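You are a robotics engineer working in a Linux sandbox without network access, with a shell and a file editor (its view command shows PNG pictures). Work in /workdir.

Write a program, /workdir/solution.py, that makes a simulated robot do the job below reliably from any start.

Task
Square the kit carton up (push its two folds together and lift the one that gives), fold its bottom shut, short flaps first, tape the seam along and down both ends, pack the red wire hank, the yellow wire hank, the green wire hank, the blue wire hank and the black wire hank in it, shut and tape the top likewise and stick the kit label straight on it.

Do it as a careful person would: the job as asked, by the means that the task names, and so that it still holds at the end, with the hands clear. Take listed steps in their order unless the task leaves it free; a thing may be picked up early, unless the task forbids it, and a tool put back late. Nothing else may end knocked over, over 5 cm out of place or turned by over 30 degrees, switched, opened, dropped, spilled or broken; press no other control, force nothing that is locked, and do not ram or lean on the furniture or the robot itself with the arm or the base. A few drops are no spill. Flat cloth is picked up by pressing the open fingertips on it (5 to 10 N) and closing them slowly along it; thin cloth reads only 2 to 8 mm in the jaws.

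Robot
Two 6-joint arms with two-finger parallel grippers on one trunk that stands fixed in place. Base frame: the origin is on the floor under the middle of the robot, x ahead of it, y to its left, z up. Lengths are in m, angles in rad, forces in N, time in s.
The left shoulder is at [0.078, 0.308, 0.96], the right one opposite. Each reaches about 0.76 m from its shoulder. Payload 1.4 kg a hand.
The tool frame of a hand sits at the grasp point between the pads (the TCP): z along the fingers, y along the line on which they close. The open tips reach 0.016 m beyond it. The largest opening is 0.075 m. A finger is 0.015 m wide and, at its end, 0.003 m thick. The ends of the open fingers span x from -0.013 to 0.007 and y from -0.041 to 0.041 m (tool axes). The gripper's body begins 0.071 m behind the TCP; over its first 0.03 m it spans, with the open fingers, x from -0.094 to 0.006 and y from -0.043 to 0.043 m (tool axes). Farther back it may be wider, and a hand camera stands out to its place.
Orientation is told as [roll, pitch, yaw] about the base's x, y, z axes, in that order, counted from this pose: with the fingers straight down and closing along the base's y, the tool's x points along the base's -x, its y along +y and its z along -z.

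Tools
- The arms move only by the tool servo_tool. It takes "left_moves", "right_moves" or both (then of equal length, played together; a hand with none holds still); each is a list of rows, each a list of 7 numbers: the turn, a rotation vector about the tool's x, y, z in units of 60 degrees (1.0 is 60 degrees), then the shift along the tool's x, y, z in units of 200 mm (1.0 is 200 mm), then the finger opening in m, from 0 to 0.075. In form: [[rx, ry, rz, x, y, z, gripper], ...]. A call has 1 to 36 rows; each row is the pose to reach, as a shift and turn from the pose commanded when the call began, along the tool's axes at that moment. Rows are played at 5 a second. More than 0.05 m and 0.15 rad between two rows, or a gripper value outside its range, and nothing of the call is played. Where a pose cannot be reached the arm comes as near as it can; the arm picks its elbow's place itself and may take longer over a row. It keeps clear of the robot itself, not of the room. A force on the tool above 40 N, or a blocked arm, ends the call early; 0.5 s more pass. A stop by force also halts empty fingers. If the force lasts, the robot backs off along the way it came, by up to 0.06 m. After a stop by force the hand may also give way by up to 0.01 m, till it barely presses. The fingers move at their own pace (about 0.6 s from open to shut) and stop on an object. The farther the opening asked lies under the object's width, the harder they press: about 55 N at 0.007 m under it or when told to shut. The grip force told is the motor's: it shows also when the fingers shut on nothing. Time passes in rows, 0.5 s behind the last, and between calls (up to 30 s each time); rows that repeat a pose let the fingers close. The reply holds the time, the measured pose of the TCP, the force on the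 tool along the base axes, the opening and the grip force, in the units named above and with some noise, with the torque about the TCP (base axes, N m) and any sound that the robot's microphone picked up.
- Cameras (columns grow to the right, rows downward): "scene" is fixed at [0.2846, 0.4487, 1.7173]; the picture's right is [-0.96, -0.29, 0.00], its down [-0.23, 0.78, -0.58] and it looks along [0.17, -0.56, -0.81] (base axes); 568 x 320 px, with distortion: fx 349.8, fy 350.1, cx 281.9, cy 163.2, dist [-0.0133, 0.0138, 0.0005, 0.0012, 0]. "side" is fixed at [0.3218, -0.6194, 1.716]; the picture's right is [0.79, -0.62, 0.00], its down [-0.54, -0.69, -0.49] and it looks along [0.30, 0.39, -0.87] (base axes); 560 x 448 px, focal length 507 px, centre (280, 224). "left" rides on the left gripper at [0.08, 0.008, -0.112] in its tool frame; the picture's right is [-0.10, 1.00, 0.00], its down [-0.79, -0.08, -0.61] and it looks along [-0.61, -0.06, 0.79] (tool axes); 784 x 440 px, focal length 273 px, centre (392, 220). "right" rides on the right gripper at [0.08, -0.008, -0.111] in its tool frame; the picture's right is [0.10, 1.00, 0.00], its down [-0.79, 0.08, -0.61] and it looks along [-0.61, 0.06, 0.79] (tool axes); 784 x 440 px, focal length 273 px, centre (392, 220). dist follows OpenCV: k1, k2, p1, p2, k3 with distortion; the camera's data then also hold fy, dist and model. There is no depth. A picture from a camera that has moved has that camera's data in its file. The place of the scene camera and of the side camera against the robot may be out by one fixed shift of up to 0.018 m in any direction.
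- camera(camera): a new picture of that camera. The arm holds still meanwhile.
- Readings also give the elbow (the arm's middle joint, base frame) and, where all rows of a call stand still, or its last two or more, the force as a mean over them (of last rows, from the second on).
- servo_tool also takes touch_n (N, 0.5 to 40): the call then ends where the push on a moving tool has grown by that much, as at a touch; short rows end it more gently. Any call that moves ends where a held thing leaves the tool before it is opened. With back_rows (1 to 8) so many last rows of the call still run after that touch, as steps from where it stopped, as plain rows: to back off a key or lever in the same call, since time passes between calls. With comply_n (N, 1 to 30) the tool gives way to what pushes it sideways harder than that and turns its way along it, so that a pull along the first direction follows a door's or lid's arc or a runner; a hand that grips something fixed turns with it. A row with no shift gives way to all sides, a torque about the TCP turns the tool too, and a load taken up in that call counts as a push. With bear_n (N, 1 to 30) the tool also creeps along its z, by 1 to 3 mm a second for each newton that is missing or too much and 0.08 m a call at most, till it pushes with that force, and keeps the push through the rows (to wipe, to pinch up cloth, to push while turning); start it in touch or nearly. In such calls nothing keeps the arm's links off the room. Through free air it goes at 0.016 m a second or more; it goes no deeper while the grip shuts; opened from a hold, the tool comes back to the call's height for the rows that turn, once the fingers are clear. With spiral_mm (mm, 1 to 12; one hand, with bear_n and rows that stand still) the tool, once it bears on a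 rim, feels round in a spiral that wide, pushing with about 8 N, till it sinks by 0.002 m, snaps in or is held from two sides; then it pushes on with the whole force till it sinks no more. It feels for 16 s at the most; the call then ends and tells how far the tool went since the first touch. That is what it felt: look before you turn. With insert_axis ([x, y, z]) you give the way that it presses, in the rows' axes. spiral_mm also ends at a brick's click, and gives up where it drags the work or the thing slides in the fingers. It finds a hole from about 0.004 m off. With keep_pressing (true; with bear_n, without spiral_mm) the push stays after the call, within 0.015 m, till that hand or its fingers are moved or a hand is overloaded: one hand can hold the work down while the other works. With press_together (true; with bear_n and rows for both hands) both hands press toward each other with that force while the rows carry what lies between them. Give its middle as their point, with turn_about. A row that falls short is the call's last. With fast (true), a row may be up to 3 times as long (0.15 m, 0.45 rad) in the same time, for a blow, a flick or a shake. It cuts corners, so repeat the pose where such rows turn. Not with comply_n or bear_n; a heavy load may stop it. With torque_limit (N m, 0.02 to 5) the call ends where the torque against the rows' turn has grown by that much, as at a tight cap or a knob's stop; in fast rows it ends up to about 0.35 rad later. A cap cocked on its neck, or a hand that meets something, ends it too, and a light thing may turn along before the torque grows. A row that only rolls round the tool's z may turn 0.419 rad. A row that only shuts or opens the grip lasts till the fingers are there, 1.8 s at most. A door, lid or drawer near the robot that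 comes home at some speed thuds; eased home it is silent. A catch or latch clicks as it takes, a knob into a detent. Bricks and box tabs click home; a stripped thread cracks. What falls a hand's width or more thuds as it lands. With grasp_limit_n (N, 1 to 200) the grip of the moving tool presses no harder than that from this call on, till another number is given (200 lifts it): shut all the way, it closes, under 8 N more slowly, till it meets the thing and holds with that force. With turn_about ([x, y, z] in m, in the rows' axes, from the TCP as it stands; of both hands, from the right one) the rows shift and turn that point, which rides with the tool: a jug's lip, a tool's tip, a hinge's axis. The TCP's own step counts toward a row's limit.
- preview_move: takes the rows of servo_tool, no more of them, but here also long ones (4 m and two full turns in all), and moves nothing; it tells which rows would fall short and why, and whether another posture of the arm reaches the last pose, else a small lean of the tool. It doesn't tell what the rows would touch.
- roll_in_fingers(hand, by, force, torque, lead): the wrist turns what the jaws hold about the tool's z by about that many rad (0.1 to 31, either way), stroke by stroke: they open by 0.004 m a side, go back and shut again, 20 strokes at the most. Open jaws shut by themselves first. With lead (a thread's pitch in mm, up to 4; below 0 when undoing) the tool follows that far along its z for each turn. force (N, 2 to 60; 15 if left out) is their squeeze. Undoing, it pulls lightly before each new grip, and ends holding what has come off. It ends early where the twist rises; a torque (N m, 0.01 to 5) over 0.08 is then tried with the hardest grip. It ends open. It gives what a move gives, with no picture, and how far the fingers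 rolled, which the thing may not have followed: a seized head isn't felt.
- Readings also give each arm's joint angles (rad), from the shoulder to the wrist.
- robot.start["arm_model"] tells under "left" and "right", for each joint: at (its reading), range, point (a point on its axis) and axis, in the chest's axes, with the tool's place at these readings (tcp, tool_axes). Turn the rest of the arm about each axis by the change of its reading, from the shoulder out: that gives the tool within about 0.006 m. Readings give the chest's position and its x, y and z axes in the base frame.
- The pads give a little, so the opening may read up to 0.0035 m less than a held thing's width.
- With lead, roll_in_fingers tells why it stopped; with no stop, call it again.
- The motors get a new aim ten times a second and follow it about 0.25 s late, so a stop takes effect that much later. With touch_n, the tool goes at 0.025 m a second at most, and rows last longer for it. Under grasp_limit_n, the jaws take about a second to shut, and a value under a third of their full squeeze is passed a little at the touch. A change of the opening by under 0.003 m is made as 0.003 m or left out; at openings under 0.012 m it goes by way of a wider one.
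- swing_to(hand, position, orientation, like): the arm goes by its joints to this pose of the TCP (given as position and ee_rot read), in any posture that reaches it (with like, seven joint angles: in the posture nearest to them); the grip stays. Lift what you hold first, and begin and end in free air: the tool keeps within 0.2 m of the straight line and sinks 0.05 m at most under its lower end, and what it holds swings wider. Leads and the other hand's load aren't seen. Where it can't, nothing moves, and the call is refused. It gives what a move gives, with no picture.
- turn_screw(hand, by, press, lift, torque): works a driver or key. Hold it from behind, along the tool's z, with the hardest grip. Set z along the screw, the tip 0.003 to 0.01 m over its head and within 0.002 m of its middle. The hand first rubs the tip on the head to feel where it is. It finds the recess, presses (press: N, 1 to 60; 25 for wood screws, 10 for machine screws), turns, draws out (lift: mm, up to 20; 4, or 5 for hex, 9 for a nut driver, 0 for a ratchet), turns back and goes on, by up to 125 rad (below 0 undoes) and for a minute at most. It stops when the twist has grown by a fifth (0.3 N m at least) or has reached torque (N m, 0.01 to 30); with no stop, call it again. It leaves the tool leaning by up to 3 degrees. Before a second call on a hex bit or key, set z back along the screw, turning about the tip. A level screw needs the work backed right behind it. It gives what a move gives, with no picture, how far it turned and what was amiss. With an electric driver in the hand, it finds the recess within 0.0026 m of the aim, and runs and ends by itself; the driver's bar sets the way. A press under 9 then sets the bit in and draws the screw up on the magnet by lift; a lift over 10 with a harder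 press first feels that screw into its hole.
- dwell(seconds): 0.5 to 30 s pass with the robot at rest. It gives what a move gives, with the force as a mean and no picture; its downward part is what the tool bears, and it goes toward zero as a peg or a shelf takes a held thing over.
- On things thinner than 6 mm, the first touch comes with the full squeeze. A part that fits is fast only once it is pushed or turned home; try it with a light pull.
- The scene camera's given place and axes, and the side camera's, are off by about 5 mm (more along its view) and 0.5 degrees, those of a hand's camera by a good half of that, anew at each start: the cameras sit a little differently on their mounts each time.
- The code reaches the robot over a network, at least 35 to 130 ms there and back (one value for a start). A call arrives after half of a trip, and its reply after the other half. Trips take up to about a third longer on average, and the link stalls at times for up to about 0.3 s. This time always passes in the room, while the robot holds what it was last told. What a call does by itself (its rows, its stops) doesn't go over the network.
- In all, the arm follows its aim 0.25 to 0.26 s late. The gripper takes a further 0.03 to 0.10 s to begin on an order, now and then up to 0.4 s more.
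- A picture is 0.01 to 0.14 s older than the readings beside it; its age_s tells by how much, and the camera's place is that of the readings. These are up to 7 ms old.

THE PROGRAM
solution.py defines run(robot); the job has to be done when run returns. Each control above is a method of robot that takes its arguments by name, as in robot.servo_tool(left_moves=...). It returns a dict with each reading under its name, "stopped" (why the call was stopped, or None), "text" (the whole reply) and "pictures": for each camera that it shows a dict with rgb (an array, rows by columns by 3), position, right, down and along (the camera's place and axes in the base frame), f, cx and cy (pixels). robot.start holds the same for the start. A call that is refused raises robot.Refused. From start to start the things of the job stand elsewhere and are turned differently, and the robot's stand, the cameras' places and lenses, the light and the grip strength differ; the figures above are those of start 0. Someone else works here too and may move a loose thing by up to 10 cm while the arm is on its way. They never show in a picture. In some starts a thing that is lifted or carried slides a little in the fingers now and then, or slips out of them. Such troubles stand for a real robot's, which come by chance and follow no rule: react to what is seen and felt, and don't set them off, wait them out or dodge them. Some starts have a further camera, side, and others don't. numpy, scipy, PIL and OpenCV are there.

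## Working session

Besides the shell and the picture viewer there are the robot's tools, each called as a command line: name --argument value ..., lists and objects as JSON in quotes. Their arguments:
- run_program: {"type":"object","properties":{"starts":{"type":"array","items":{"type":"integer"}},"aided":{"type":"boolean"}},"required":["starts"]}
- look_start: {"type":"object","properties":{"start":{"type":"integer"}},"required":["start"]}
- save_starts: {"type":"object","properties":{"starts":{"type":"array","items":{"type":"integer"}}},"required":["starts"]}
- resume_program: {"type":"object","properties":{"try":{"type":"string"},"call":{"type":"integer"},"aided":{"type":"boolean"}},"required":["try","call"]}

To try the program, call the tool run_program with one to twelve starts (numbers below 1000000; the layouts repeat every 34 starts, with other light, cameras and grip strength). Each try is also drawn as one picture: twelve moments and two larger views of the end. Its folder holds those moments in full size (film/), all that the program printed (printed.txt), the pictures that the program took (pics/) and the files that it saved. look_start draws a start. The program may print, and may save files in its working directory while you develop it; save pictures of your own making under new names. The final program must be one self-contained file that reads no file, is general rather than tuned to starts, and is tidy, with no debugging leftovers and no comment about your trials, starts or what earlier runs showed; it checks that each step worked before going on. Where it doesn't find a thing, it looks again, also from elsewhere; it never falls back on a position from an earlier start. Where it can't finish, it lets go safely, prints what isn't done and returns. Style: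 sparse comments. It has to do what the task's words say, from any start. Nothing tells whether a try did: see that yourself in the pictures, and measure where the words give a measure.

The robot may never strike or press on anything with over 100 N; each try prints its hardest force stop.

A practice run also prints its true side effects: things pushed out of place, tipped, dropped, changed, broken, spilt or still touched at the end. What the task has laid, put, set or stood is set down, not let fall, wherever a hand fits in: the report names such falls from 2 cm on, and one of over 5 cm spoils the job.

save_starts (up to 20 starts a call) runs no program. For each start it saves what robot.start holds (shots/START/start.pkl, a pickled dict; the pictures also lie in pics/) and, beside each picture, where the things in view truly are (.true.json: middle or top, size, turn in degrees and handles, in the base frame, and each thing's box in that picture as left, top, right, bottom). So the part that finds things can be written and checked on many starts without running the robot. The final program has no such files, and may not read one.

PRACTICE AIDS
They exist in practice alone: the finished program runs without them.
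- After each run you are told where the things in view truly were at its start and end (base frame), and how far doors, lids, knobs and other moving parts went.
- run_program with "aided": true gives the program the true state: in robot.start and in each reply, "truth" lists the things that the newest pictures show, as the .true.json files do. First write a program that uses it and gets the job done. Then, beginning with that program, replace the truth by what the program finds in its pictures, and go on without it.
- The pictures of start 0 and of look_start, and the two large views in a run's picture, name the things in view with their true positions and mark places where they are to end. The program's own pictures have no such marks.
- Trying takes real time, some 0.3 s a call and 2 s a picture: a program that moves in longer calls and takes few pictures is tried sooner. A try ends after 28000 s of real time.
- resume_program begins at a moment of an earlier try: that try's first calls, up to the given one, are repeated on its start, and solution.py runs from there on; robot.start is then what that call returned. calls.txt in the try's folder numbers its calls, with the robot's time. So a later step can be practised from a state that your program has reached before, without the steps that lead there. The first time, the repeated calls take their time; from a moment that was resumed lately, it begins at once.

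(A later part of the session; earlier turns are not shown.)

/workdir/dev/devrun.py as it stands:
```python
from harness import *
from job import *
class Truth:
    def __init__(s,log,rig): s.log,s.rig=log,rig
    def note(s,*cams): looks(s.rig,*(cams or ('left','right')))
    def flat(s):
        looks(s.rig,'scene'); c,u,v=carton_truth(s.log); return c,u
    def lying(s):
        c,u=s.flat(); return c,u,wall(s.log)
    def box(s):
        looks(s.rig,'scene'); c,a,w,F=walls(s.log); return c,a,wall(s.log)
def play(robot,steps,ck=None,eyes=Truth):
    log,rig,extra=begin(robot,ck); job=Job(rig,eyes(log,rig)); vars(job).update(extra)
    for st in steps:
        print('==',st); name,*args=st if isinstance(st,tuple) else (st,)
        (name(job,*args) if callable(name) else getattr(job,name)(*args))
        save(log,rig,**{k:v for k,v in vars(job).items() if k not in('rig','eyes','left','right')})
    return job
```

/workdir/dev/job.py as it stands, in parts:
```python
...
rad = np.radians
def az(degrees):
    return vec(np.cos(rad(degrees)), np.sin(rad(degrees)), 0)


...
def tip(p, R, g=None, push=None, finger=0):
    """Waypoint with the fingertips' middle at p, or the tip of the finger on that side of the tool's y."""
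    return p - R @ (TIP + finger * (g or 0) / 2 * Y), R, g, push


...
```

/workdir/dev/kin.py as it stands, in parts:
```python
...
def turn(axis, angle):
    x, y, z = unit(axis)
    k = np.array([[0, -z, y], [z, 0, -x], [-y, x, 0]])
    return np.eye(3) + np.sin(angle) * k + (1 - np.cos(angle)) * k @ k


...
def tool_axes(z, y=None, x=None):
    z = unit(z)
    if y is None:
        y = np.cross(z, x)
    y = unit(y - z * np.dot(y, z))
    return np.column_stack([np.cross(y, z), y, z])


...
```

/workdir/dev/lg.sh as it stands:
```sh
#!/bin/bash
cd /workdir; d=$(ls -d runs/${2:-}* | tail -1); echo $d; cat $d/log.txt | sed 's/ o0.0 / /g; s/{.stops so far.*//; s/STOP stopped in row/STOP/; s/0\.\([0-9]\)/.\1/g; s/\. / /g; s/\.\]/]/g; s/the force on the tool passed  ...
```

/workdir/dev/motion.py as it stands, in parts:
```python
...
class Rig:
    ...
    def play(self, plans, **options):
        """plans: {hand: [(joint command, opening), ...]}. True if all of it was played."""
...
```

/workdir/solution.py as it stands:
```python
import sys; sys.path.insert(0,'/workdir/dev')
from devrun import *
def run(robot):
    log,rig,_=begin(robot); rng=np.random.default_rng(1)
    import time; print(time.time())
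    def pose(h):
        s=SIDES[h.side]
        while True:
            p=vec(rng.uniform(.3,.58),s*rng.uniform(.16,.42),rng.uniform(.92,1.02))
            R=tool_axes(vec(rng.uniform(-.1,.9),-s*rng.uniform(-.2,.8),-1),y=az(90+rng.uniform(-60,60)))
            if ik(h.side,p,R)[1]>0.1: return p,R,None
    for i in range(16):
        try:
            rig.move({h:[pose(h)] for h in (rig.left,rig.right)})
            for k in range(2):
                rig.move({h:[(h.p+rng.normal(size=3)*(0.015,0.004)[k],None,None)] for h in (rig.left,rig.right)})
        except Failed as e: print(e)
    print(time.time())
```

resume_program --try "runs/036_start20" --call 16 --aided true

```text
start 20: the program ran to its end; ended at 104 s after 48 calls; force stops 0; side effects: none; picture: runs/041_start20/film.png
truly, at the start (base frame, m): kit carton middle [0.497, -0.132, 0.742], turned -83.0 degrees; wire hank middle [0.654, -0.028, 0.753], turned -131.0 degrees; kit carton inside top [0.458, -0.137, 0.813], turned -83.0 degrees; wire hank middle [0.385, 0.316, 0.753], turned -86.0 degrees; wire hank middle [0.45, 0.219, 0.753], turned 1.0 degrees; wire hank middle [0.305, -0.012, 0.753], turned -104.0 degrees; wire hank middle [0.444, 0.095, 0.753], turned 32.0 degrees; kit label middle [0.598, 0.134, 0.815], turned -96.0 degrees; kit carton left bottom flap middle [0.416, -0.112, 0.748], turned to 0.0 degrees (shut 90.0, open 0.0); kit carton front bottom flap middle [0.416, -0.142, 0.742], turned to 0.0 degrees (shut 90.0, open 0.0); kit carton back bottom flap middle [0.434, -0.281, 0.751], turned to 0.0 degrees (shut 90.0, open 0.0); kit carton left wall middle [0.493, -0.102, 0.748], turned to 2.0 degrees (shut 90.0, open 0.0); kit carton right bottom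 flap middle [0.442, -0.31, 0.744], turned to -0.0 degrees (shut 90.0, open 0.0); kit carton back wall middle [0.515, -0.27, 0.751], turned to 178.0 degrees (shut 90.0, open 0.0); kit carton right wall middle [0.518, -0.3, 0.744], turned to 2.0 degrees (shut 90.0, open 0.0); kit carton left top flap middle [0.57, -0.092, 0.748], turned to 0.0 degrees (shut 90.0, open 0.0)
truly, at the end (base frame, m): kit carton middle [0.475, -0.121, 0.742], turned -88.0 degrees; wire hank middle [0.654, -0.028, 0.753], turned -131.0 degrees; kit carton inside top [0.436, -0.122, 0.813], turned -88.0 degrees; wire hank middle [0.385, 0.316, 0.753], turned -86.0 degrees; wire hank middle [0.45, 0.219, 0.753], turned 1.0 degrees; wire hank middle [0.305, -0.012, 0.753], turned -104.0 degrees; wire hank middle [0.427, 0.123, 0.753], turned 61.0 degrees; kit label middle [0.598, 0.134, 0.815], turned -96.0 degrees; kit carton back bottom flap middle [0.399, -0.249, 0.809], turned to 0.0 degrees (shut 90.0, open 0.0); kit carton back wall middle [0.481, -0.245, 0.809], turned to 153.0 degrees (shut 90.0, open 0.0); kit carton right bottom flap middle [0.405, -0.287, 0.774], turned to -0.0 degrees (shut 90.0, open 0.0); kit carton back top flap middle [0.562, -0.242, 0.809], turned to 0.0 degrees (shut 90.0, open 0.0); kit carton left bottom flap middle [0.396, -0.085, 0.777], turned to 0.0 degrees (shut 90.0, open 0.0); kit carton right top flap middle [0.56, -0.28, 0.774], turned to -0.0 degrees (shut 90.0, open 0.0); kit carton front bottom flap middle [0.394, -0.124, 0.742], turned to 0.6 degrees (shut 90.0, open 0.0); kit carton left wall middle [0.474, -0.082, 0.777], turned to 27.0 degrees (shut 90.0, open 0.0)
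truly, parts that move: kit carton left bottom flap turns from 90 (shut) to 0 (open) degrees: 0 at the start, 0 to 0 on the way, 0 at the end; kit carton front bottom flap turns from 90 (shut) to 0 (open) degrees: 0 at the start, 0 to 0.6 on the way, 0.6 at the end; kit carton back bottom flap turns from 90 (shut) to 0 (open) degrees: 0 at the start, 0 to 0 on the way, 0 at the end; kit carton left wall turns from 90 (shut) to 0 (open) degrees: 2 at the start, 2 to 46.3 on the way, 27 at the end; kit carton right bottom flap turns from 90 (shut) to 0 (open) degrees: -0 at the start, -0 to -0 on the way, -0 at the end; kit carton back wall turns from 90 (shut) to 0 (open) degrees: 178 at the start, 133.7 to 178 on the way, 153 at the end; kit carton right wall turns from 90 (shut) to 0 (open) degrees: 2 at the start, 2 to 46.3 on the way, 27 at the end; kit carton left top flap turns from 90 (shut) to 0 (open) degrees: 0 at the start, 0 to 0 on the way, 0 at the end
```

```bash
cd /workdir; dev/lg.sh
```

```text
runs/041_start20
179836393.7557616
#1 t28.9  L[.441 .402 .914][.02 -.66 -.16] F[1 -0 -4] o.075 e[-3 -5 -20][1 3 0] R[.393 -.366 .948][.04 -.32 -.21] F[8 -4 3] o.075 e[0 -1 -2][2 1 0]
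      C[.475, -.121, .742] yaw-88.0 tilt0 FBF=1 RW=27
#2 t29.9  L[.425 .396 .911][.01 -.65 -.17] F[8 2 -0] o.075 e[-6 -7 -23][0 3 -1] R[.388 -.348 .964][.04 -.32 -.2 ] F[-1 -1 -5] o.075 e[0 -2 -2][2 1 1]
#3 t31.0  L[.417 .39 .912][.01 -.66 -.16] F[8 5 2] o.075 e[-4 -6 -22][0 3 0] R[.386 -.347 .964][.04 -.32 -.2 ] F[6 -3 -1] o.075 e[0 -2 -2][2 1 1]
#4 t33.4  L[.334 .316 .981][-.04 -.7 -.94] F[1 1 -5] o.075 e[1 -6 -17][0 2 0] R[.446 -.28 .925][.46 -.57 .18] F[-9 4 -1] o.075 e[-2 0 -1][2 1 0]
      C[.475, -.121, .742] yaw-88.0 tilt0 FBF=1 LW=27 RW=27
#5 t34.4  L[.329 .302 .978][-.05 -.68 -.93] F[5 5 3] o.075 e[-2 -6 -18][0 3 0] R[.448 -.277 .918][.47 -.57 .19] F[0 -3 4] o.075 e[-2 2 0][2 1 1]
#6 t35.5  L[.335 .305 .982][-.02 -.69 -.95] F[-5 -6 -5] o.075 e[1 -7 -15][1 2 0] R[.444 -.275 .915][.47 -.57 .17] F[8 -4 0] o.075 e[-2 1 -2][2 1 0]
#7 t37.7  L[.322 .376 .988][.06 -.64 -.47] F[5 4 4] o.075 e[-1 -7 -18][0 3 0] R[.302 -.332 .993][.42 -.48 -.6 ] F[5 -2 4] o.075 e[0 -5 1][2 1 1]
      C[.475, -.121, .742] yaw-88.0 tilt0 FBF=1 RW=27
#8 t38.8  L[.325 .387 .963][.07 -.63 -.47] F[1 -1 4] o.075 e[-2 -7 -18][0 3 -1] R[.306 -.312 .989][.42 -.48 -.59] F[4 -5 5] o.075 e[0 -2 2][2 1 1]
#9 t39.8  L[.322 .389 .964][.06 -.64 -.47] F[2 -2 -3] o.075 e[-1 -8 -19][0 3 0] R[.309 -.314 .983][.42 -.48 -.6 ] F[-2 0 3] o.075 e[0 -4 1][2 1 0]
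#10 t42.5  L[.545 .324 .914][-.33 -.43 .66] F[-12 0 -2] o.075 e[-3 -8 -30][0 3 -1] R[.317 -.377 .935][.04 -.29 .4 ] F[-7 2 -4] o.075 e[0 -2 -1][2 1 1]
      C[.475, -.121, .742] yaw-88.0 tilt0 RW=27
#11 t43.7  L[.557 .328 .913][-.33 -.43 .68] F[-12 -2 -3] o.075 e[-4 -7 -30][0 3 0] R[.311 -.358 .9 ][.04 -.28 .4 ] F[4 -3 4] o.075 e[-2 1 -3][2 1 1]
#12 t44.7  L[.556 .329 .907][-.33 -.43 .67] F[1 -2 4] o.075 e[-4 -7 -30][0 3 0] R[.314 -.361 .904][.04 -.29 .4 ] F[-6 4 -3] o.075 e[-1 0 -2][2 1 1]
#13 t46.6  L[.474 .364 .93 ][-.31 -.2 1.03] F[8 0 0] o.075 e[-3 -7 -24][0 3 0] R[.366 -.227 .93 ][.44 -.35 .41] F[-7 1 -3] o.075 e[-2 0 3][2 1 1]
      C[.475, -.121, .742] yaw-88.0 tilt0 FBF=1 LW=27 RW=27
#14 t47.6  L[.473 .363 .92 ][-.31 -.2 1.03] F[0 0 3] o.075 e[-4 -8 -23][0 3 0] R[.374 -.245 .94 ][.44 -.36 .41] F[-9 3 -3] o.075 e[-1 -3 3][2 1 0]
#15 t48.7  L[.479 .358 .907][-.3 -.2 1.02] F[0 1 4] o.075 e[-5 -7 -27][0 3 0] R[.376 -.232 .936][.44 -.36 .42] F[1 -2 4] o.075 e[-2 0 3][2 1 1]
#16 t5.9  L[.353 .228 .929][-.31 .22 1 ] F[8 2 0] o.075 e[-4 -6 -22][0 3 0] R[.518 -.369 .991][.4 -.63 .38] F[-13 8 -6] o.075 e[1 -4 -5][2 1 1]
      C[.475, -.121, .742] yaw-88.0 tilt0 RW=27
#17 t52.0  L[.35 .21 .915][-.31 .22 .99] F[-0 2 4] o.075 e[-7 -7 -20][0 3 -1] R[.539 -.367 .988][.41 -.63 .38] F[-16 5 -6] o.075 e[1 -1 -7][2 1 1]
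#18 t53.0  L[.352 .21 .913][-.31 .22 1 ] F[-6 2 -0] o.075 e[-7 -5 -21][0 3 0] R[.54 -.365 .977][.43 -.62 .36] F[6 -4 3] o.075 e[-1 0 -13][3 2 0]
#19 t56.0  L[.41 .213 .983][-.67 -.04 .26] F[-9 -4 -4] o.075 e[0 -7 -21][0 2 0] R[.493 -.296 .947][.67 .23 -.61] F[14 -6 1] o.075 e[-1 -1 -4][2 1 1]
      C[.475, -.121, .742] yaw-88.0 tilt0 FTF=1 LW=27 RW=27
#20 t57.3  L[.438 .215 .972][-.67 -.04 .25] F[-10 -3 -3] o.075 e[-1 -8 -23][0 2 0] R[.492 -.298 .948][.67 .23 -.61] F[9 -3 -0] o.075 e[0 -1 -5][2 1 0]
#21 t58.3  L[.436 .216 .965][-.67 -.03 .25] F[-1 -1 4] o.075 e[-3 -8 -24][0 3 -1] R[.496 -.299 .946][.68 .22 -.61] F[-12 7 -2] o.075 e[0 0 -2][2 1 1]
#22 t6.8  L[.372 .374 .96 ][-.18 -.62 -.28] F[8 4 2] o.075 e[-2 -7 -20][0 3 0] R[.51 -.164 .967][.38 .04 -.76] F[-13 -2 -4] o.075 e[-3 3 2][2 1 1]
#23 t62.0  L[.349 .391 .965][-.18 -.63 -.29] F[6 3 2] o.075 e[0 -6 -18][0 2 -1] R[.52 -.184 .993][.38 .04 -.77] F[-16 0 -7] o.075 e[-1 -1 0][2 1 1]
#24 t63.1  L[.357 .387 .968][-.17 -.63 -.29] F[-7 -3 -2] o.075 e[0 -6 -17][1 2 0] R[.516 -.183 .986][.38 .04 -.76] F[16 2 4] o.075 e[-2 0 -1][2 2 1]
#25 t65.5  L[.571 .292 .968][.07 -.5 -.97] F[-16 -1 -6] o.075 e[2 -8 -30][0 2 -1] R[.443 -.199 .993][.11 -.12 -.94] F[12 1 4] o.075 e[0 -2 1][2 1 1]
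      C[.475, -.121, .742] yaw-88.0 tilt0 LW=27 RW=27
#26 t66.6  L[.56 .273 .977][.07 -.5 -.97] F[15 2 5] o.075 e[-2 -8 -28][0 3 -1] R[.425 -.21 1 ][.11 -.12 -.94] F[9 2 4] o.075 e[-1 -2 3][2 1 1]
#27 t67.6  L[.562 .273 .968][.07 -.49 -.96] F[15 1 4] o.075 e[-2 -7 -29][0 3 0] R[.426 -.208 .995][.12 -.12 -.94] F[3 1 4] o.075 e[-2 -1 4][2 1 1]
#28 t69.8  L[.397 .176 .956][-0 -.12 -.46] F[9 -2 2] o.075 e[-3 -8 -24][0 3 -1] R[.328 -.356 .984][-.04 -.46 -.16] F[7 -0 4] o.075 e[1 -3 -1][2 1 0]
      C[.475, -.121, .742] yaw-88.0 tilt0 RW=27
#29 t7.9  L[.405 .172 .958][-0 -.13 -.44] F[-10 5 -4] o.075 e[-1 -7 -21][0 2 0] R[.331 -.367 .994][-.04 -.46 -.15] F[-7 3 -6] o.075 e[0 -3 -2][2 1 1]
#30 t71.9  L[.403 .169 .958][-0 -.13 -.44] F[-5 2 -1] o.075 e[-1 -7 -21][0 3 0] R[.334 -.367 .991][-.04 -.47 -.15] F[1 2 5] o.075 e[1 -2 -1][2 1 1]
#31 t74.8  L[.317 .177 .999][.27 -.47 -.76] F[5 -3 4] o.075 e[0 -7 -17][1 3 0] R[.407 -.25 1.008][-.28 -.12 .91] F[-10 -3 -7] o.075 e[-1 -2 1][2 1 1]
      C[.475, -.121, .742] yaw-88.0 tilt0 LW=27 RW=27
#32 t76.2  L[.28 .224 .99 ][.27 -.48 -.77] F[3 -4 3] o.075 e[-1 -7 -16][0 3 -1] R[.397 -.238 1.008][-.28 -.11 .9 ] F[9 3 3] o.075 e[-1 -3 1][1 1 1]
      C[.475, -.121, .742] yaw-88.0 tilt0 FBF=1 RW=27
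#33 t77.2  L[.273 .226 .993][.27 -.48 -.77] F[4 -1 1] o.075 e[0 -7 -16][0 3 -1] R[.396 -.24 1.009][-.28 -.12 .9 ] F[9 3 4] o.075 e[0 -4 0][2 1 0]
#34 t8.7  L[.489 .197 .894][-.59 .3 .31] F[-15 -2 -1] o.075 e[-5 -6 -28][0 2 0] R[.454 -.306 .967][-.01 -.47 .97] F[-12 3 -5] o.075 e[-1 -2 -3][2 1 1]
      C[.475, -.121, .742] yaw-88.0 tilt0 LW=27 RW=27
#35 t81.9  L[.501 .187 .884][-.59 .3 .3 ] F[-16 -0 -1] o.075 e[-6 -8 -28][0 3 0] R[.456 -.31 .99 ][-.02 -.48 .98] F[-10 2 -5] o.075 e[0 -1 -1][2 1 1]
      C[.475, -.121, .742] yaw-88.0 tilt0 RW=27
#36 t82.9  L[.502 .19 .885][-.59 .3 .31] F[-7 -2 -1] o.075 e[-4 -7 -30][0 3 0] R[.455 -.305 .985][-.01 -.48 .97] F[11 -3 3] o.075 e[0 -2 -4][2 1 1]
#37 t86.6  L[.309 .209 .916][.32 -.62 -.28] F[6 -3 1] o.075 e[-6 -6 -18][0 3 0] R[.315 -.328 .923][-.1 .01 -.47] F[9 -0 1] o.075 e[-2 -2 -1][2 1 1]
      C[.475, -.121, .742] yaw-88.0 tilt0 FBF=1 RW=27
#38 t87.6  L[.294 .196 .915][.32 -.62 -.28] F[5 -4 0] o.075 e[-5 -5 -16][0 3 0] R[.308 -.315 .942][-.1 0 -.47] F[-1 -1 -5] o.075 e[0 -2 0][2 1 0]
#39 t88.6  L[.294 .199 .909][.33 -.62 -.29] F[4 -6 2] o.075 e[-5 -4 -17][1 3 0] R[.31 -.315 .945][-.09 -0 -.47] F[-8 0 -4] o.075 e[-1 -2 2][2 1 0]
#40 t91.1  L[.369 .282 .955][-.07 -.43 -.6 ] F[-7 -2 -4] o.075 e[0 -6 -18][1 2 0] R[.519 -.232 1.011][.34 -.22 -.67] F[-14 -1 -6] o.075 e[1 0 0][2 1 1]
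      C[.475, -.121, .742] yaw-88.0 tilt0 LW=27 RW=27
#41 t92.1  L[.377 .281 .925][-.09 -.41 -.6 ] F[0 1 3] o.075 e[-5 -8 -22][1 3 -1] R[.531 -.228 1.024][.34 -.22 -.68] F[-16 -2 -8] o.075 e[0 -2 0][2 1 1]
#42 t93.2  L[.377 .285 .921][-.09 -.42 -.6 ] F[3 -1 3] o.075 e[-3 -7 -21][0 3 -1] R[.532 -.231 1.026][.34 -.22 -.68] F[-17 0 -10] o.075 e[-1 -3 -2][2 1 0]
#43 t96.2  L[.423 .268 .962][-.22 -.43 -.62] F[-10 -2 -4] o.075 e[-1 -7 -21][0 2 -1] R[.398 -.302 .963][.62 -.31 .4 ] F[1 1 3] o.075 e[-1 -1 0][2 1 1]
      C[.475, -.121, .742] yaw-88.0 tilt0 FBF=1 RW=27
#44 t97.5  L[.44 .247 .942][-.22 -.42 -.61] F[-10 -0 -1] o.075 e[-4 -7 -23][0 3 0] R[.405 -.285 .953][.62 -.31 .4 ] F[-0 -2 4] o.075 e[-2 1 0][2 1 1]
#45 t98.5  L[.444 .249 .949][-.22 -.43 -.61] F[-10 -1 -3] o.075 e[-2 -5 -22][0 3 0] R[.406 -.282 .951][.62 -.31 .4 ] F[3 -2 3] o.075 e[0 0 2][2 1 1]
#46 t101.8  L[.48 .252 .994][-.22 -.14 .65] F[-10 -0 -4] o.075 e[1 -8 -25][0 3 0] R[.43 -.232 .95 ][.37 -.8 .27] F[8 -3 3] o.075 e[-1 -1 1][2 1 0]
      C[.475, -.121, .742] yaw-88.0 tilt0 LW=27 RW=27
#47 t102.9  L[.483 .24 1.006][-.22 -.15 .65] F[-14 1 -7] o.075 e[1 -7 -24][0 2 0] R[.411 -.239 .944][.37 -.81 .28] F[9 -0 1] o.075 e[1 0 2][2 0 1]
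      C[.475, -.121, .742] yaw-88.0 tilt0 FBF=1 RW=27
#48 t104.0  L[.491 .234 1.007][-.22 -.15 .65] F[-13 1 -7] o.075 e[1 -6 -25][0 3 0] R[.411 -.237 .947][.38 -.8 .28] F[-8 0 -3] o.075 e[-3 1 1][2 1 1]
1798364024.1009808
```

```bash
cd /workdir; cat > dev/mk.sh <<'E'
#!/bin/bash
# mk.sh RUN CALL "steps" (RUN = s: from the start of that start number); extra code on stdin if 4th arg is -
cd /workdir
{ echo "import sys; sys.path.insert(0,'/workdir/dev')"; echo "from devrun import *"
  [ "$4" = - ] && cat
  echo "def run(robot):"
  if [ "$1" = s ]; then echo "    play(robot,[$3])"; else echo "    play(robot,[$3],ck=('$1',$2))"; fi; } > solution.py
python dev/dry.py $1 $2 2>&1 | tail -${N:-12}
E
chmod +x dev/mk.sh; dev/mk.sh 036 16 "'break_creases'"; sed -i 's/| cut -c1-${1:-190}/| cut -c1-${1:-190} | head -${H:-70}/' dev/lg.sh; sed -i 's|s/0\\.\\(\[0-9\]\\)/.\\1/g|s/\\([^0-9]\\)0\\.\\([0-9]\\)/\\1.\\2/g|' dev/lg.sh; cat dev/lg.sh
```

```text
0 line 98 gap 0.307 {'l': 0.56, 'r': -0.13}
1 line 100 gap 0.302 {'r': 0.08}
dry run ok
#!/bin/bash
cd /workdir; d=$(ls -d runs/${2:-}* | tail -1); echo $d; cat $d/log.txt | sed 's/ o0.0 / /g; s/{.stops so far.*//; s/STOP stopped in row/STOP/; s/\([^0-9]\)0\.\([0-9]\)/\1.\2/g; s/\. / /g; s/\.\]/]/g; s/the force on the tool passed its limit/force/; s/the arm was blocked.*/blocked/' | cut -c1-${1:-190} | head -${H:-70}
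```

resume_program --try "runs/036_start20" --call 16 --aided true

```text
start 20: the program ran to its end; ended at 86 s after 23 calls; force stops 0; side effects: kit carton back is still touched; picture: runs/042_start20/film.png
truly, at the start (base frame, m): kit carton middle [0.497, -0.132, 0.742], turned -83.0 degrees; wire hank middle [0.654, -0.028, 0.753], turned -131.0 degrees; kit carton inside top [0.458, -0.137, 0.813], turned -83.0 degrees; wire hank middle [0.385, 0.316, 0.753], turned -86.0 degrees; wire hank middle [0.45, 0.219, 0.753], turned 1.0 degrees; wire hank middle [0.305, -0.012, 0.753], turned -104.0 degrees; wire hank middle [0.444, 0.095, 0.753], turned 32.0 degrees; kit label middle [0.598, 0.134, 0.815], turned -96.0 degrees; kit carton left bottom flap middle [0.416, -0.112, 0.748], turned to 0.0 degrees (shut 90.0, open 0.0); kit carton front bottom flap middle [0.416, -0.142, 0.742], turned to 0.0 degrees (shut 90.0, open 0.0); kit carton back bottom flap middle [0.434, -0.281, 0.751], turned to 0.0 degrees (shut 90.0, open 0.0); kit carton left wall middle [0.493, -0.102, 0.748], turned to 2.0 degrees (shut 90.0, open 0.0); kit carton right bottom flap middle [0.442, -0.31, 0.744], turned to -0.0 degrees (shut 90.0, open 0.0); kit carton back wall middle [0.515, -0.27, 0.751], turned to 178.0 degrees (shut 90.0, open 0.0); kit carton right wall middle [0.518, -0.3, 0.744], turned to 2.0 degrees (shut 90.0, open 0.0); kit carton left top flap middle [0.57, -0.092, 0.748], turned to 0.0 degrees (shut 90.0, open 0.0)
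truly, at the end (base frame, m): kit carton middle [0.514, -0.172, 0.742], turned -77.0 degrees; wire hank middle [0.654, -0.028, 0.753], turned -131.0 degrees; kit carton inside top [0.476, -0.182, 0.813], turned -77.0 degrees; wire hank middle [0.385, 0.316, 0.753], turned -86.0 degrees; wire hank middle [0.45, 0.219, 0.753], turned 1.0 degrees; wire hank middle [0.305, -0.012, 0.753], turned -104.0 degrees; wire hank middle [0.444, 0.095, 0.753], turned 32.0 degrees; kit label middle [0.598, 0.134, 0.815], turned -96.0 degrees; kit carton right wall middle [0.527, -0.227, 0.798], turned to 130.0 degrees (shut 90.0, open 0.0); kit carton right bottom flap middle [0.452, -0.245, 0.798], turned to -0.0 degrees (shut 90.0, open 0.0); kit carton back wall middle [0.494, -0.085, 0.852], turned to 50.0 degrees (shut 90.0, open 0.0); kit carton back bottom flap middle [0.414, -0.103, 0.852], turned to 0.0 degrees (shut 90.0, open 0.0); kit carton front bottom flap middle [0.435, -0.191, 0.742], turned to 0.2 degrees (shut 90.0, open 0.0); kit carton right top flap middle [0.603, -0.209, 0.798], turned to -0.0 degrees (shut 90.0, open 0.0); kit carton back top flap middle [0.573, -0.066, 0.853], turned to 0.0 degrees (shut 90.0, open 0.0); kit carton front top flap middle [0.594, -0.154, 0.742], turned to 0.1 degrees (shut 90.0, open 0.0)
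truly, parts that move: kit carton left bottom flap turns from 90 (shut) to 0 (open) degrees: 0 at the start, 0 to 0 on the way, 0 at the end; kit carton front bottom flap turns from 90 (shut) to 0 (open) degrees: 0 at the start, 0 to 0.2 on the way, 0.2 at the end; kit carton back bottom flap turns from 90 (shut) to 0 (open) degrees: 0 at the start, 0 to 0 on the way, 0 at the end; kit carton left wall turns from 90 (shut) to 0 (open) degrees: 2 at the start, 2 to 135.1 on the way, 135.1 at the end; kit carton right bottom flap turns from 90 (shut) to 0 (open) degrees: -0 at the start, -0 to -0 on the way, -0 at the end; kit carton back wall turns from 90 (shut) to 0 (open) degrees: 178 at the start, 45 to 178 on the way, 50 at the end; kit carton right wall turns from 90 (shut) to 0 (open) degrees: 2 at the start, 2 to 135.1 on the way, 130 at the end; kit carton left top flap turns from 90 (shut) to 0 (open) degrees: 0 at the start, 0 to 0 on the way, 0 at the end
```

```bash
cd /workdir; dev/lg.sh
```

```text
runs/042_start20
== break_creases
#17 t26.7  L[.478 -.047 .761][-.65 -.14 .27] F[8 -2 4] e[1 3 2][0 1 1] R[.527 -.381 .873][.51 -.25 .13] F[15 -8 1] o.0502 e[3 3 0][0 0 0]
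      C[.498, -.15, .742] yaw-82.0 tilt0 LW=27 RW=27
#18 t27.5 swing_to R[.524 -.383 .869][.51 -.23 .12] F[8 -3 -0] o.0502
#19 t28.5  R[.523 -.383 .867][.51 -.23 .12] F[16 -5 0] o.0502 e[-2 2 -6][0 1 0]
#20 t29.6  R[.524 -.383 .869][.51 -.24 .12] F[9 -4 -3] o.0502 e[-1 1 -4][0 0 0]
#21 t31.1  R[.522 -.386 .809][.52 -.22 .12] F[-10 4 1] o.0502 e[-3 1 -5][0 1 0]
      C[.498, -.15, .742] yaw-82.0 tilt0 LW=26 RW=26
#22 t34.8  R[.504 -.225 .887][.49 -.23 .12] F[10 -3 13] o.0512 e[0 -6 1][-1 0 0]
      C[.501, -.15, .743] yaw-80.0 tilt1 LW=97 RW=97
#23 t37.8  L[.454 .147 .957][-.67 -.16 .26] F[-0 -0 -5] e[1 -1 -1][-1 -1 0]
      C[.501, -.15, .742] yaw-80.0 tilt0 RW=97
#24 t39.4  R[.494 -.163 .869][.28 -.19 .13] F[2 1 -0] o.0502 e[-3 7 -7][1 1 1]
      C[.501, -.149, .742] yaw-80.0 tilt0 RW=127
#25 t40.9  R[.488 -.142 .861][.07 -.18 .12] F[-10 -5 4] o.0502 e[-4 1 -4][1 1 0]
      C[.5, -.15, .742] yaw-80.0 tilt0 RW=135
#26 t49.5 dwell L[.454 .147 .96 ][-.68 -.16 .25] F[1 -1 -4] R[.488 -.142 .861][.06 -.18 .12] F[-10 -5 4] o.0499
      C[.501, -.15, .742] yaw-81.0 tilt0 RW=135
#27 t51.9  R[.51 -.271 .916][.08 -.21 .12] F[-10 0 -4] o.0502 e[1 2 0][2 0 0]
      C[.502, -.168, .742] yaw-79.0 tilt0 RW=92
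#28 cam scene (1.4s)
#29 t54.1  R[.487 -.184 .871][.05 -.13 .13] F[-1 1 6] o.0502 e[-11 5 -21][0 4 0]
      C[.502, -.172, .742] yaw-79.0 tilt0 RW=128
#30 t56.0  R[.483 -.155 .861][-.02 -.16 .13] F[5 -6 19] o.0493 e[-7 -31 18][-4 2 0]
      C[.502, -.167, .742] yaw-79.0 tilt0 RW=135
#31 t64.6 dwell L[.455 .147 .962][-.68 -.17 .25] F[2 -1 -3] R[.483 -.154 .861][-.02 -.16 .12] F[4 -6 18] o.0496
      C[.502, -.165, .742] yaw-79.0 tilt0 RW=135
#32 t67.4  R[.508 -.27 .916][.08 -.2 .12] F[-10 1 -5] o.0502 e[0 2 0][2 0 0]
      C[.507, -.173, .742] yaw-78.0 tilt0 RW=92
#33 cam scene (1.2s)
#34 t69.6  R[.486 -.186 .872][.05 -.13 .13] F[1 0 6] o.0502 e[-12 3 -21][0 4 0]
      C[.507, -.172, .742] yaw-78.0 tilt0 RW=128
#35 t71.8  R[.482 -.156 .861][-.07 -.17 .14] F[-2 -10 27] o.049 e[-6 -46 43][-7 1 0]
      C[.508, -.167, .742] yaw-78.0 tilt0 LW=135 RW=135
#36 t80.4 dwell L[.455 .147 .964][-.68 -.17 .25] F[2 -1 -3] R[.483 -.153 .861][-.07 -.17 .14] F[-1 -10 26] o.049
      C[.509, -.164, .742] yaw-78.0 tilt0 LW=135 RW=135
#37 t83.5  R[.51 -.271 .918][.08 -.21 .12] F[-11 0 -4] o.0502 e[1 2 2][1 0 0]
      C[.514, -.167, .742] yaw-77.0 tilt0 RW=92
#38 cam scene (1.0s)
#39 t85.7  R[.484 -.186 .869][.05 -.12 .13] F[-3 1 4] o.0502 e[-14 4 -24][-1 4 1]
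      C[.514, -.172, .742] yaw-77.0 tilt0 RW=130
CHECKPOINT 39
```

```bash
cd /workdir; cat > /tmp/a.py <<'E'
import sys; sys.path.insert(0,'/workdir/dev')
from job import *
def sq(side,c,n,half,beta,phi,cam):
    inn=-n*SIDES[side]; f=np.cross(n,Z); e=f*np.cos(rad(phi))-Z*np.sin(rad(phi))
    R=tool_axes(inn*np.cos(rad(beta))+e*np.sin(rad(beta)),x=inn*cam)
    return tip(c-half*inn,R)
for half in (0.0735,0.1035):
  for c in (vec(.42,-.16,0),vec(.46,-.16,0),vec(.5,-.15,0),vec(.5,-.08,0)):
    print('half',half,c[:2])
    for side in SIDES:
        o=''
        for cam,beta in((1,42),(-1,36)):
            ms=[(phi,ik(side,*sq(side,c+Z*(TABLE+.125),Y,half,beta,phi,cam)[:2])[1]) for phi in range(-10,150,5)]
            ok=[p for p,m in ms if m>0.03]; o+=f"  cam{cam}: {ok[0] if ok else None}..{ok[-1] if ok else None}"
        print('  ',side,o)
print('pinch')
for h in (.147,.2035):
 for c in (vec(.33,-.16,0),vec(.37,-.16,0),vec(.41,-.16,0),vec(.37,-.24,0)):
  o=''
  for side in SIDES:
    for yaw in (0,25):
      for cam in (1,-1):
        ok=[]
        for d in range(0,105,5):
            y=-SIDES[side]*yaw
            Rf=tool_axes(az(y),x=cam*Y); R=turn(Y,rad(d))@Rf
            if ik(side,c+Z*(TABLE+h+0.1*min(1,max(0,d-30)/40)),R)[1]>0.03: ok.append(d)
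        o+=f" {side[0]}{yaw}{'+' if cam>0 else '-'}:{ok[0] if ok else ''}..{ok[-1] if ok else ''}"
  print(h,c[:2],o)
E
python /tmp/a.py
```

```text
half 0.0735 [ 0.42 -0.16]
   left   cam1: 10..40  cam-1: 10..135
   right   cam1: 10..115  cam-1: 15..105
half 0.0735 [ 0.46 -0.16]
   left   cam1: 5..45  cam-1: 5..120
   right   cam1: 10..105  cam-1: 15..100
half 0.0735 [ 0.5  -0.15]
   left   cam1: 0..50  cam-1: 0..105
   right   cam1: 5..100  cam-1: 10..100
half 0.0735 [ 0.5  -0.08]
   left   cam1: 5..120  cam-1: 10..110
   right   cam1: 10..110  cam-1: 15..105
half 0.1035 [ 0.42 -0.16]
   left   cam1: 15..45  cam-1: 15..135
   right   cam1: 10..110  cam-1: 10..100
half 0.1035 [ 0.46 -0.16]
   left   cam1: 5..50  cam-1: 10..120
   right   cam1: 5..100  cam-1: 10..100
half 0.1035 [ 0.5  -0.15]
   left   cam1: 0..60  cam-1: 5..110
   right   cam1: 5..95  cam-1: 10..95
half 0.1035 [ 0.5  -0.08]
   left   cam1: 5..120  cam-1: 10..110
   right   cam1: 5..105  cam-1: 15..100
pinch
0.147 [ 0.33 -0.16]  l0+:0..45 l0-:0..5 l25+:0..80 l25-:0..20 r0+:30..95 r0-:10..95 r25+:35..100 r25-:35..100
0.147 [ 0.37 -0.16]  l0+:0..40 l0-:0..10 l25+:0..70 l25-:0..25 r0+:20..95 r0-:10..90 r25+:20..100 r25-:20..100
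0.147 [ 0.41 -0.16]  l0+:0..35 l0-:0..10 l25+:0..65 l25-:0..25 r0+:15..90 r0-:10..90 r25+:20..100 r25-:20..95
0.147 [ 0.37 -0.24]  l0+:.. l0-:0..5 l25+:0..50 l25-:0..20 r0+:30..95 r0-:20..95 r25+:20..100 r25-:30..95
0.2035 [ 0.33 -0.16]  l0+:0..35 l0-:0..5 l25+:0..65 l25-:0..20 r0+:20..85 r0-:5..80 r25+:25..95 r25-:20..95
0.2035 [ 0.37 -0.16]  l0+:0..35 l0-:0..10 l25+:0..60 l25-:0..25 r0+:15..85 r0-:5..80 r25+:15..95 r25-:15..90
0.2035 [ 0.41 -0.16]  l0+:0..30 l0-:0..10 l25+:0..55 l25-:0..25 r0+:10..80 r0-:5..80 r25+:10..90 r25-:10..85
0.2035 [ 0.37 -0.24]  l0+:0..0 l0-:0..5 l25+:0..45 l25-:0..20 r0+:25..85 r0-:15..85 r25+:10..85 r25-:25..85
```

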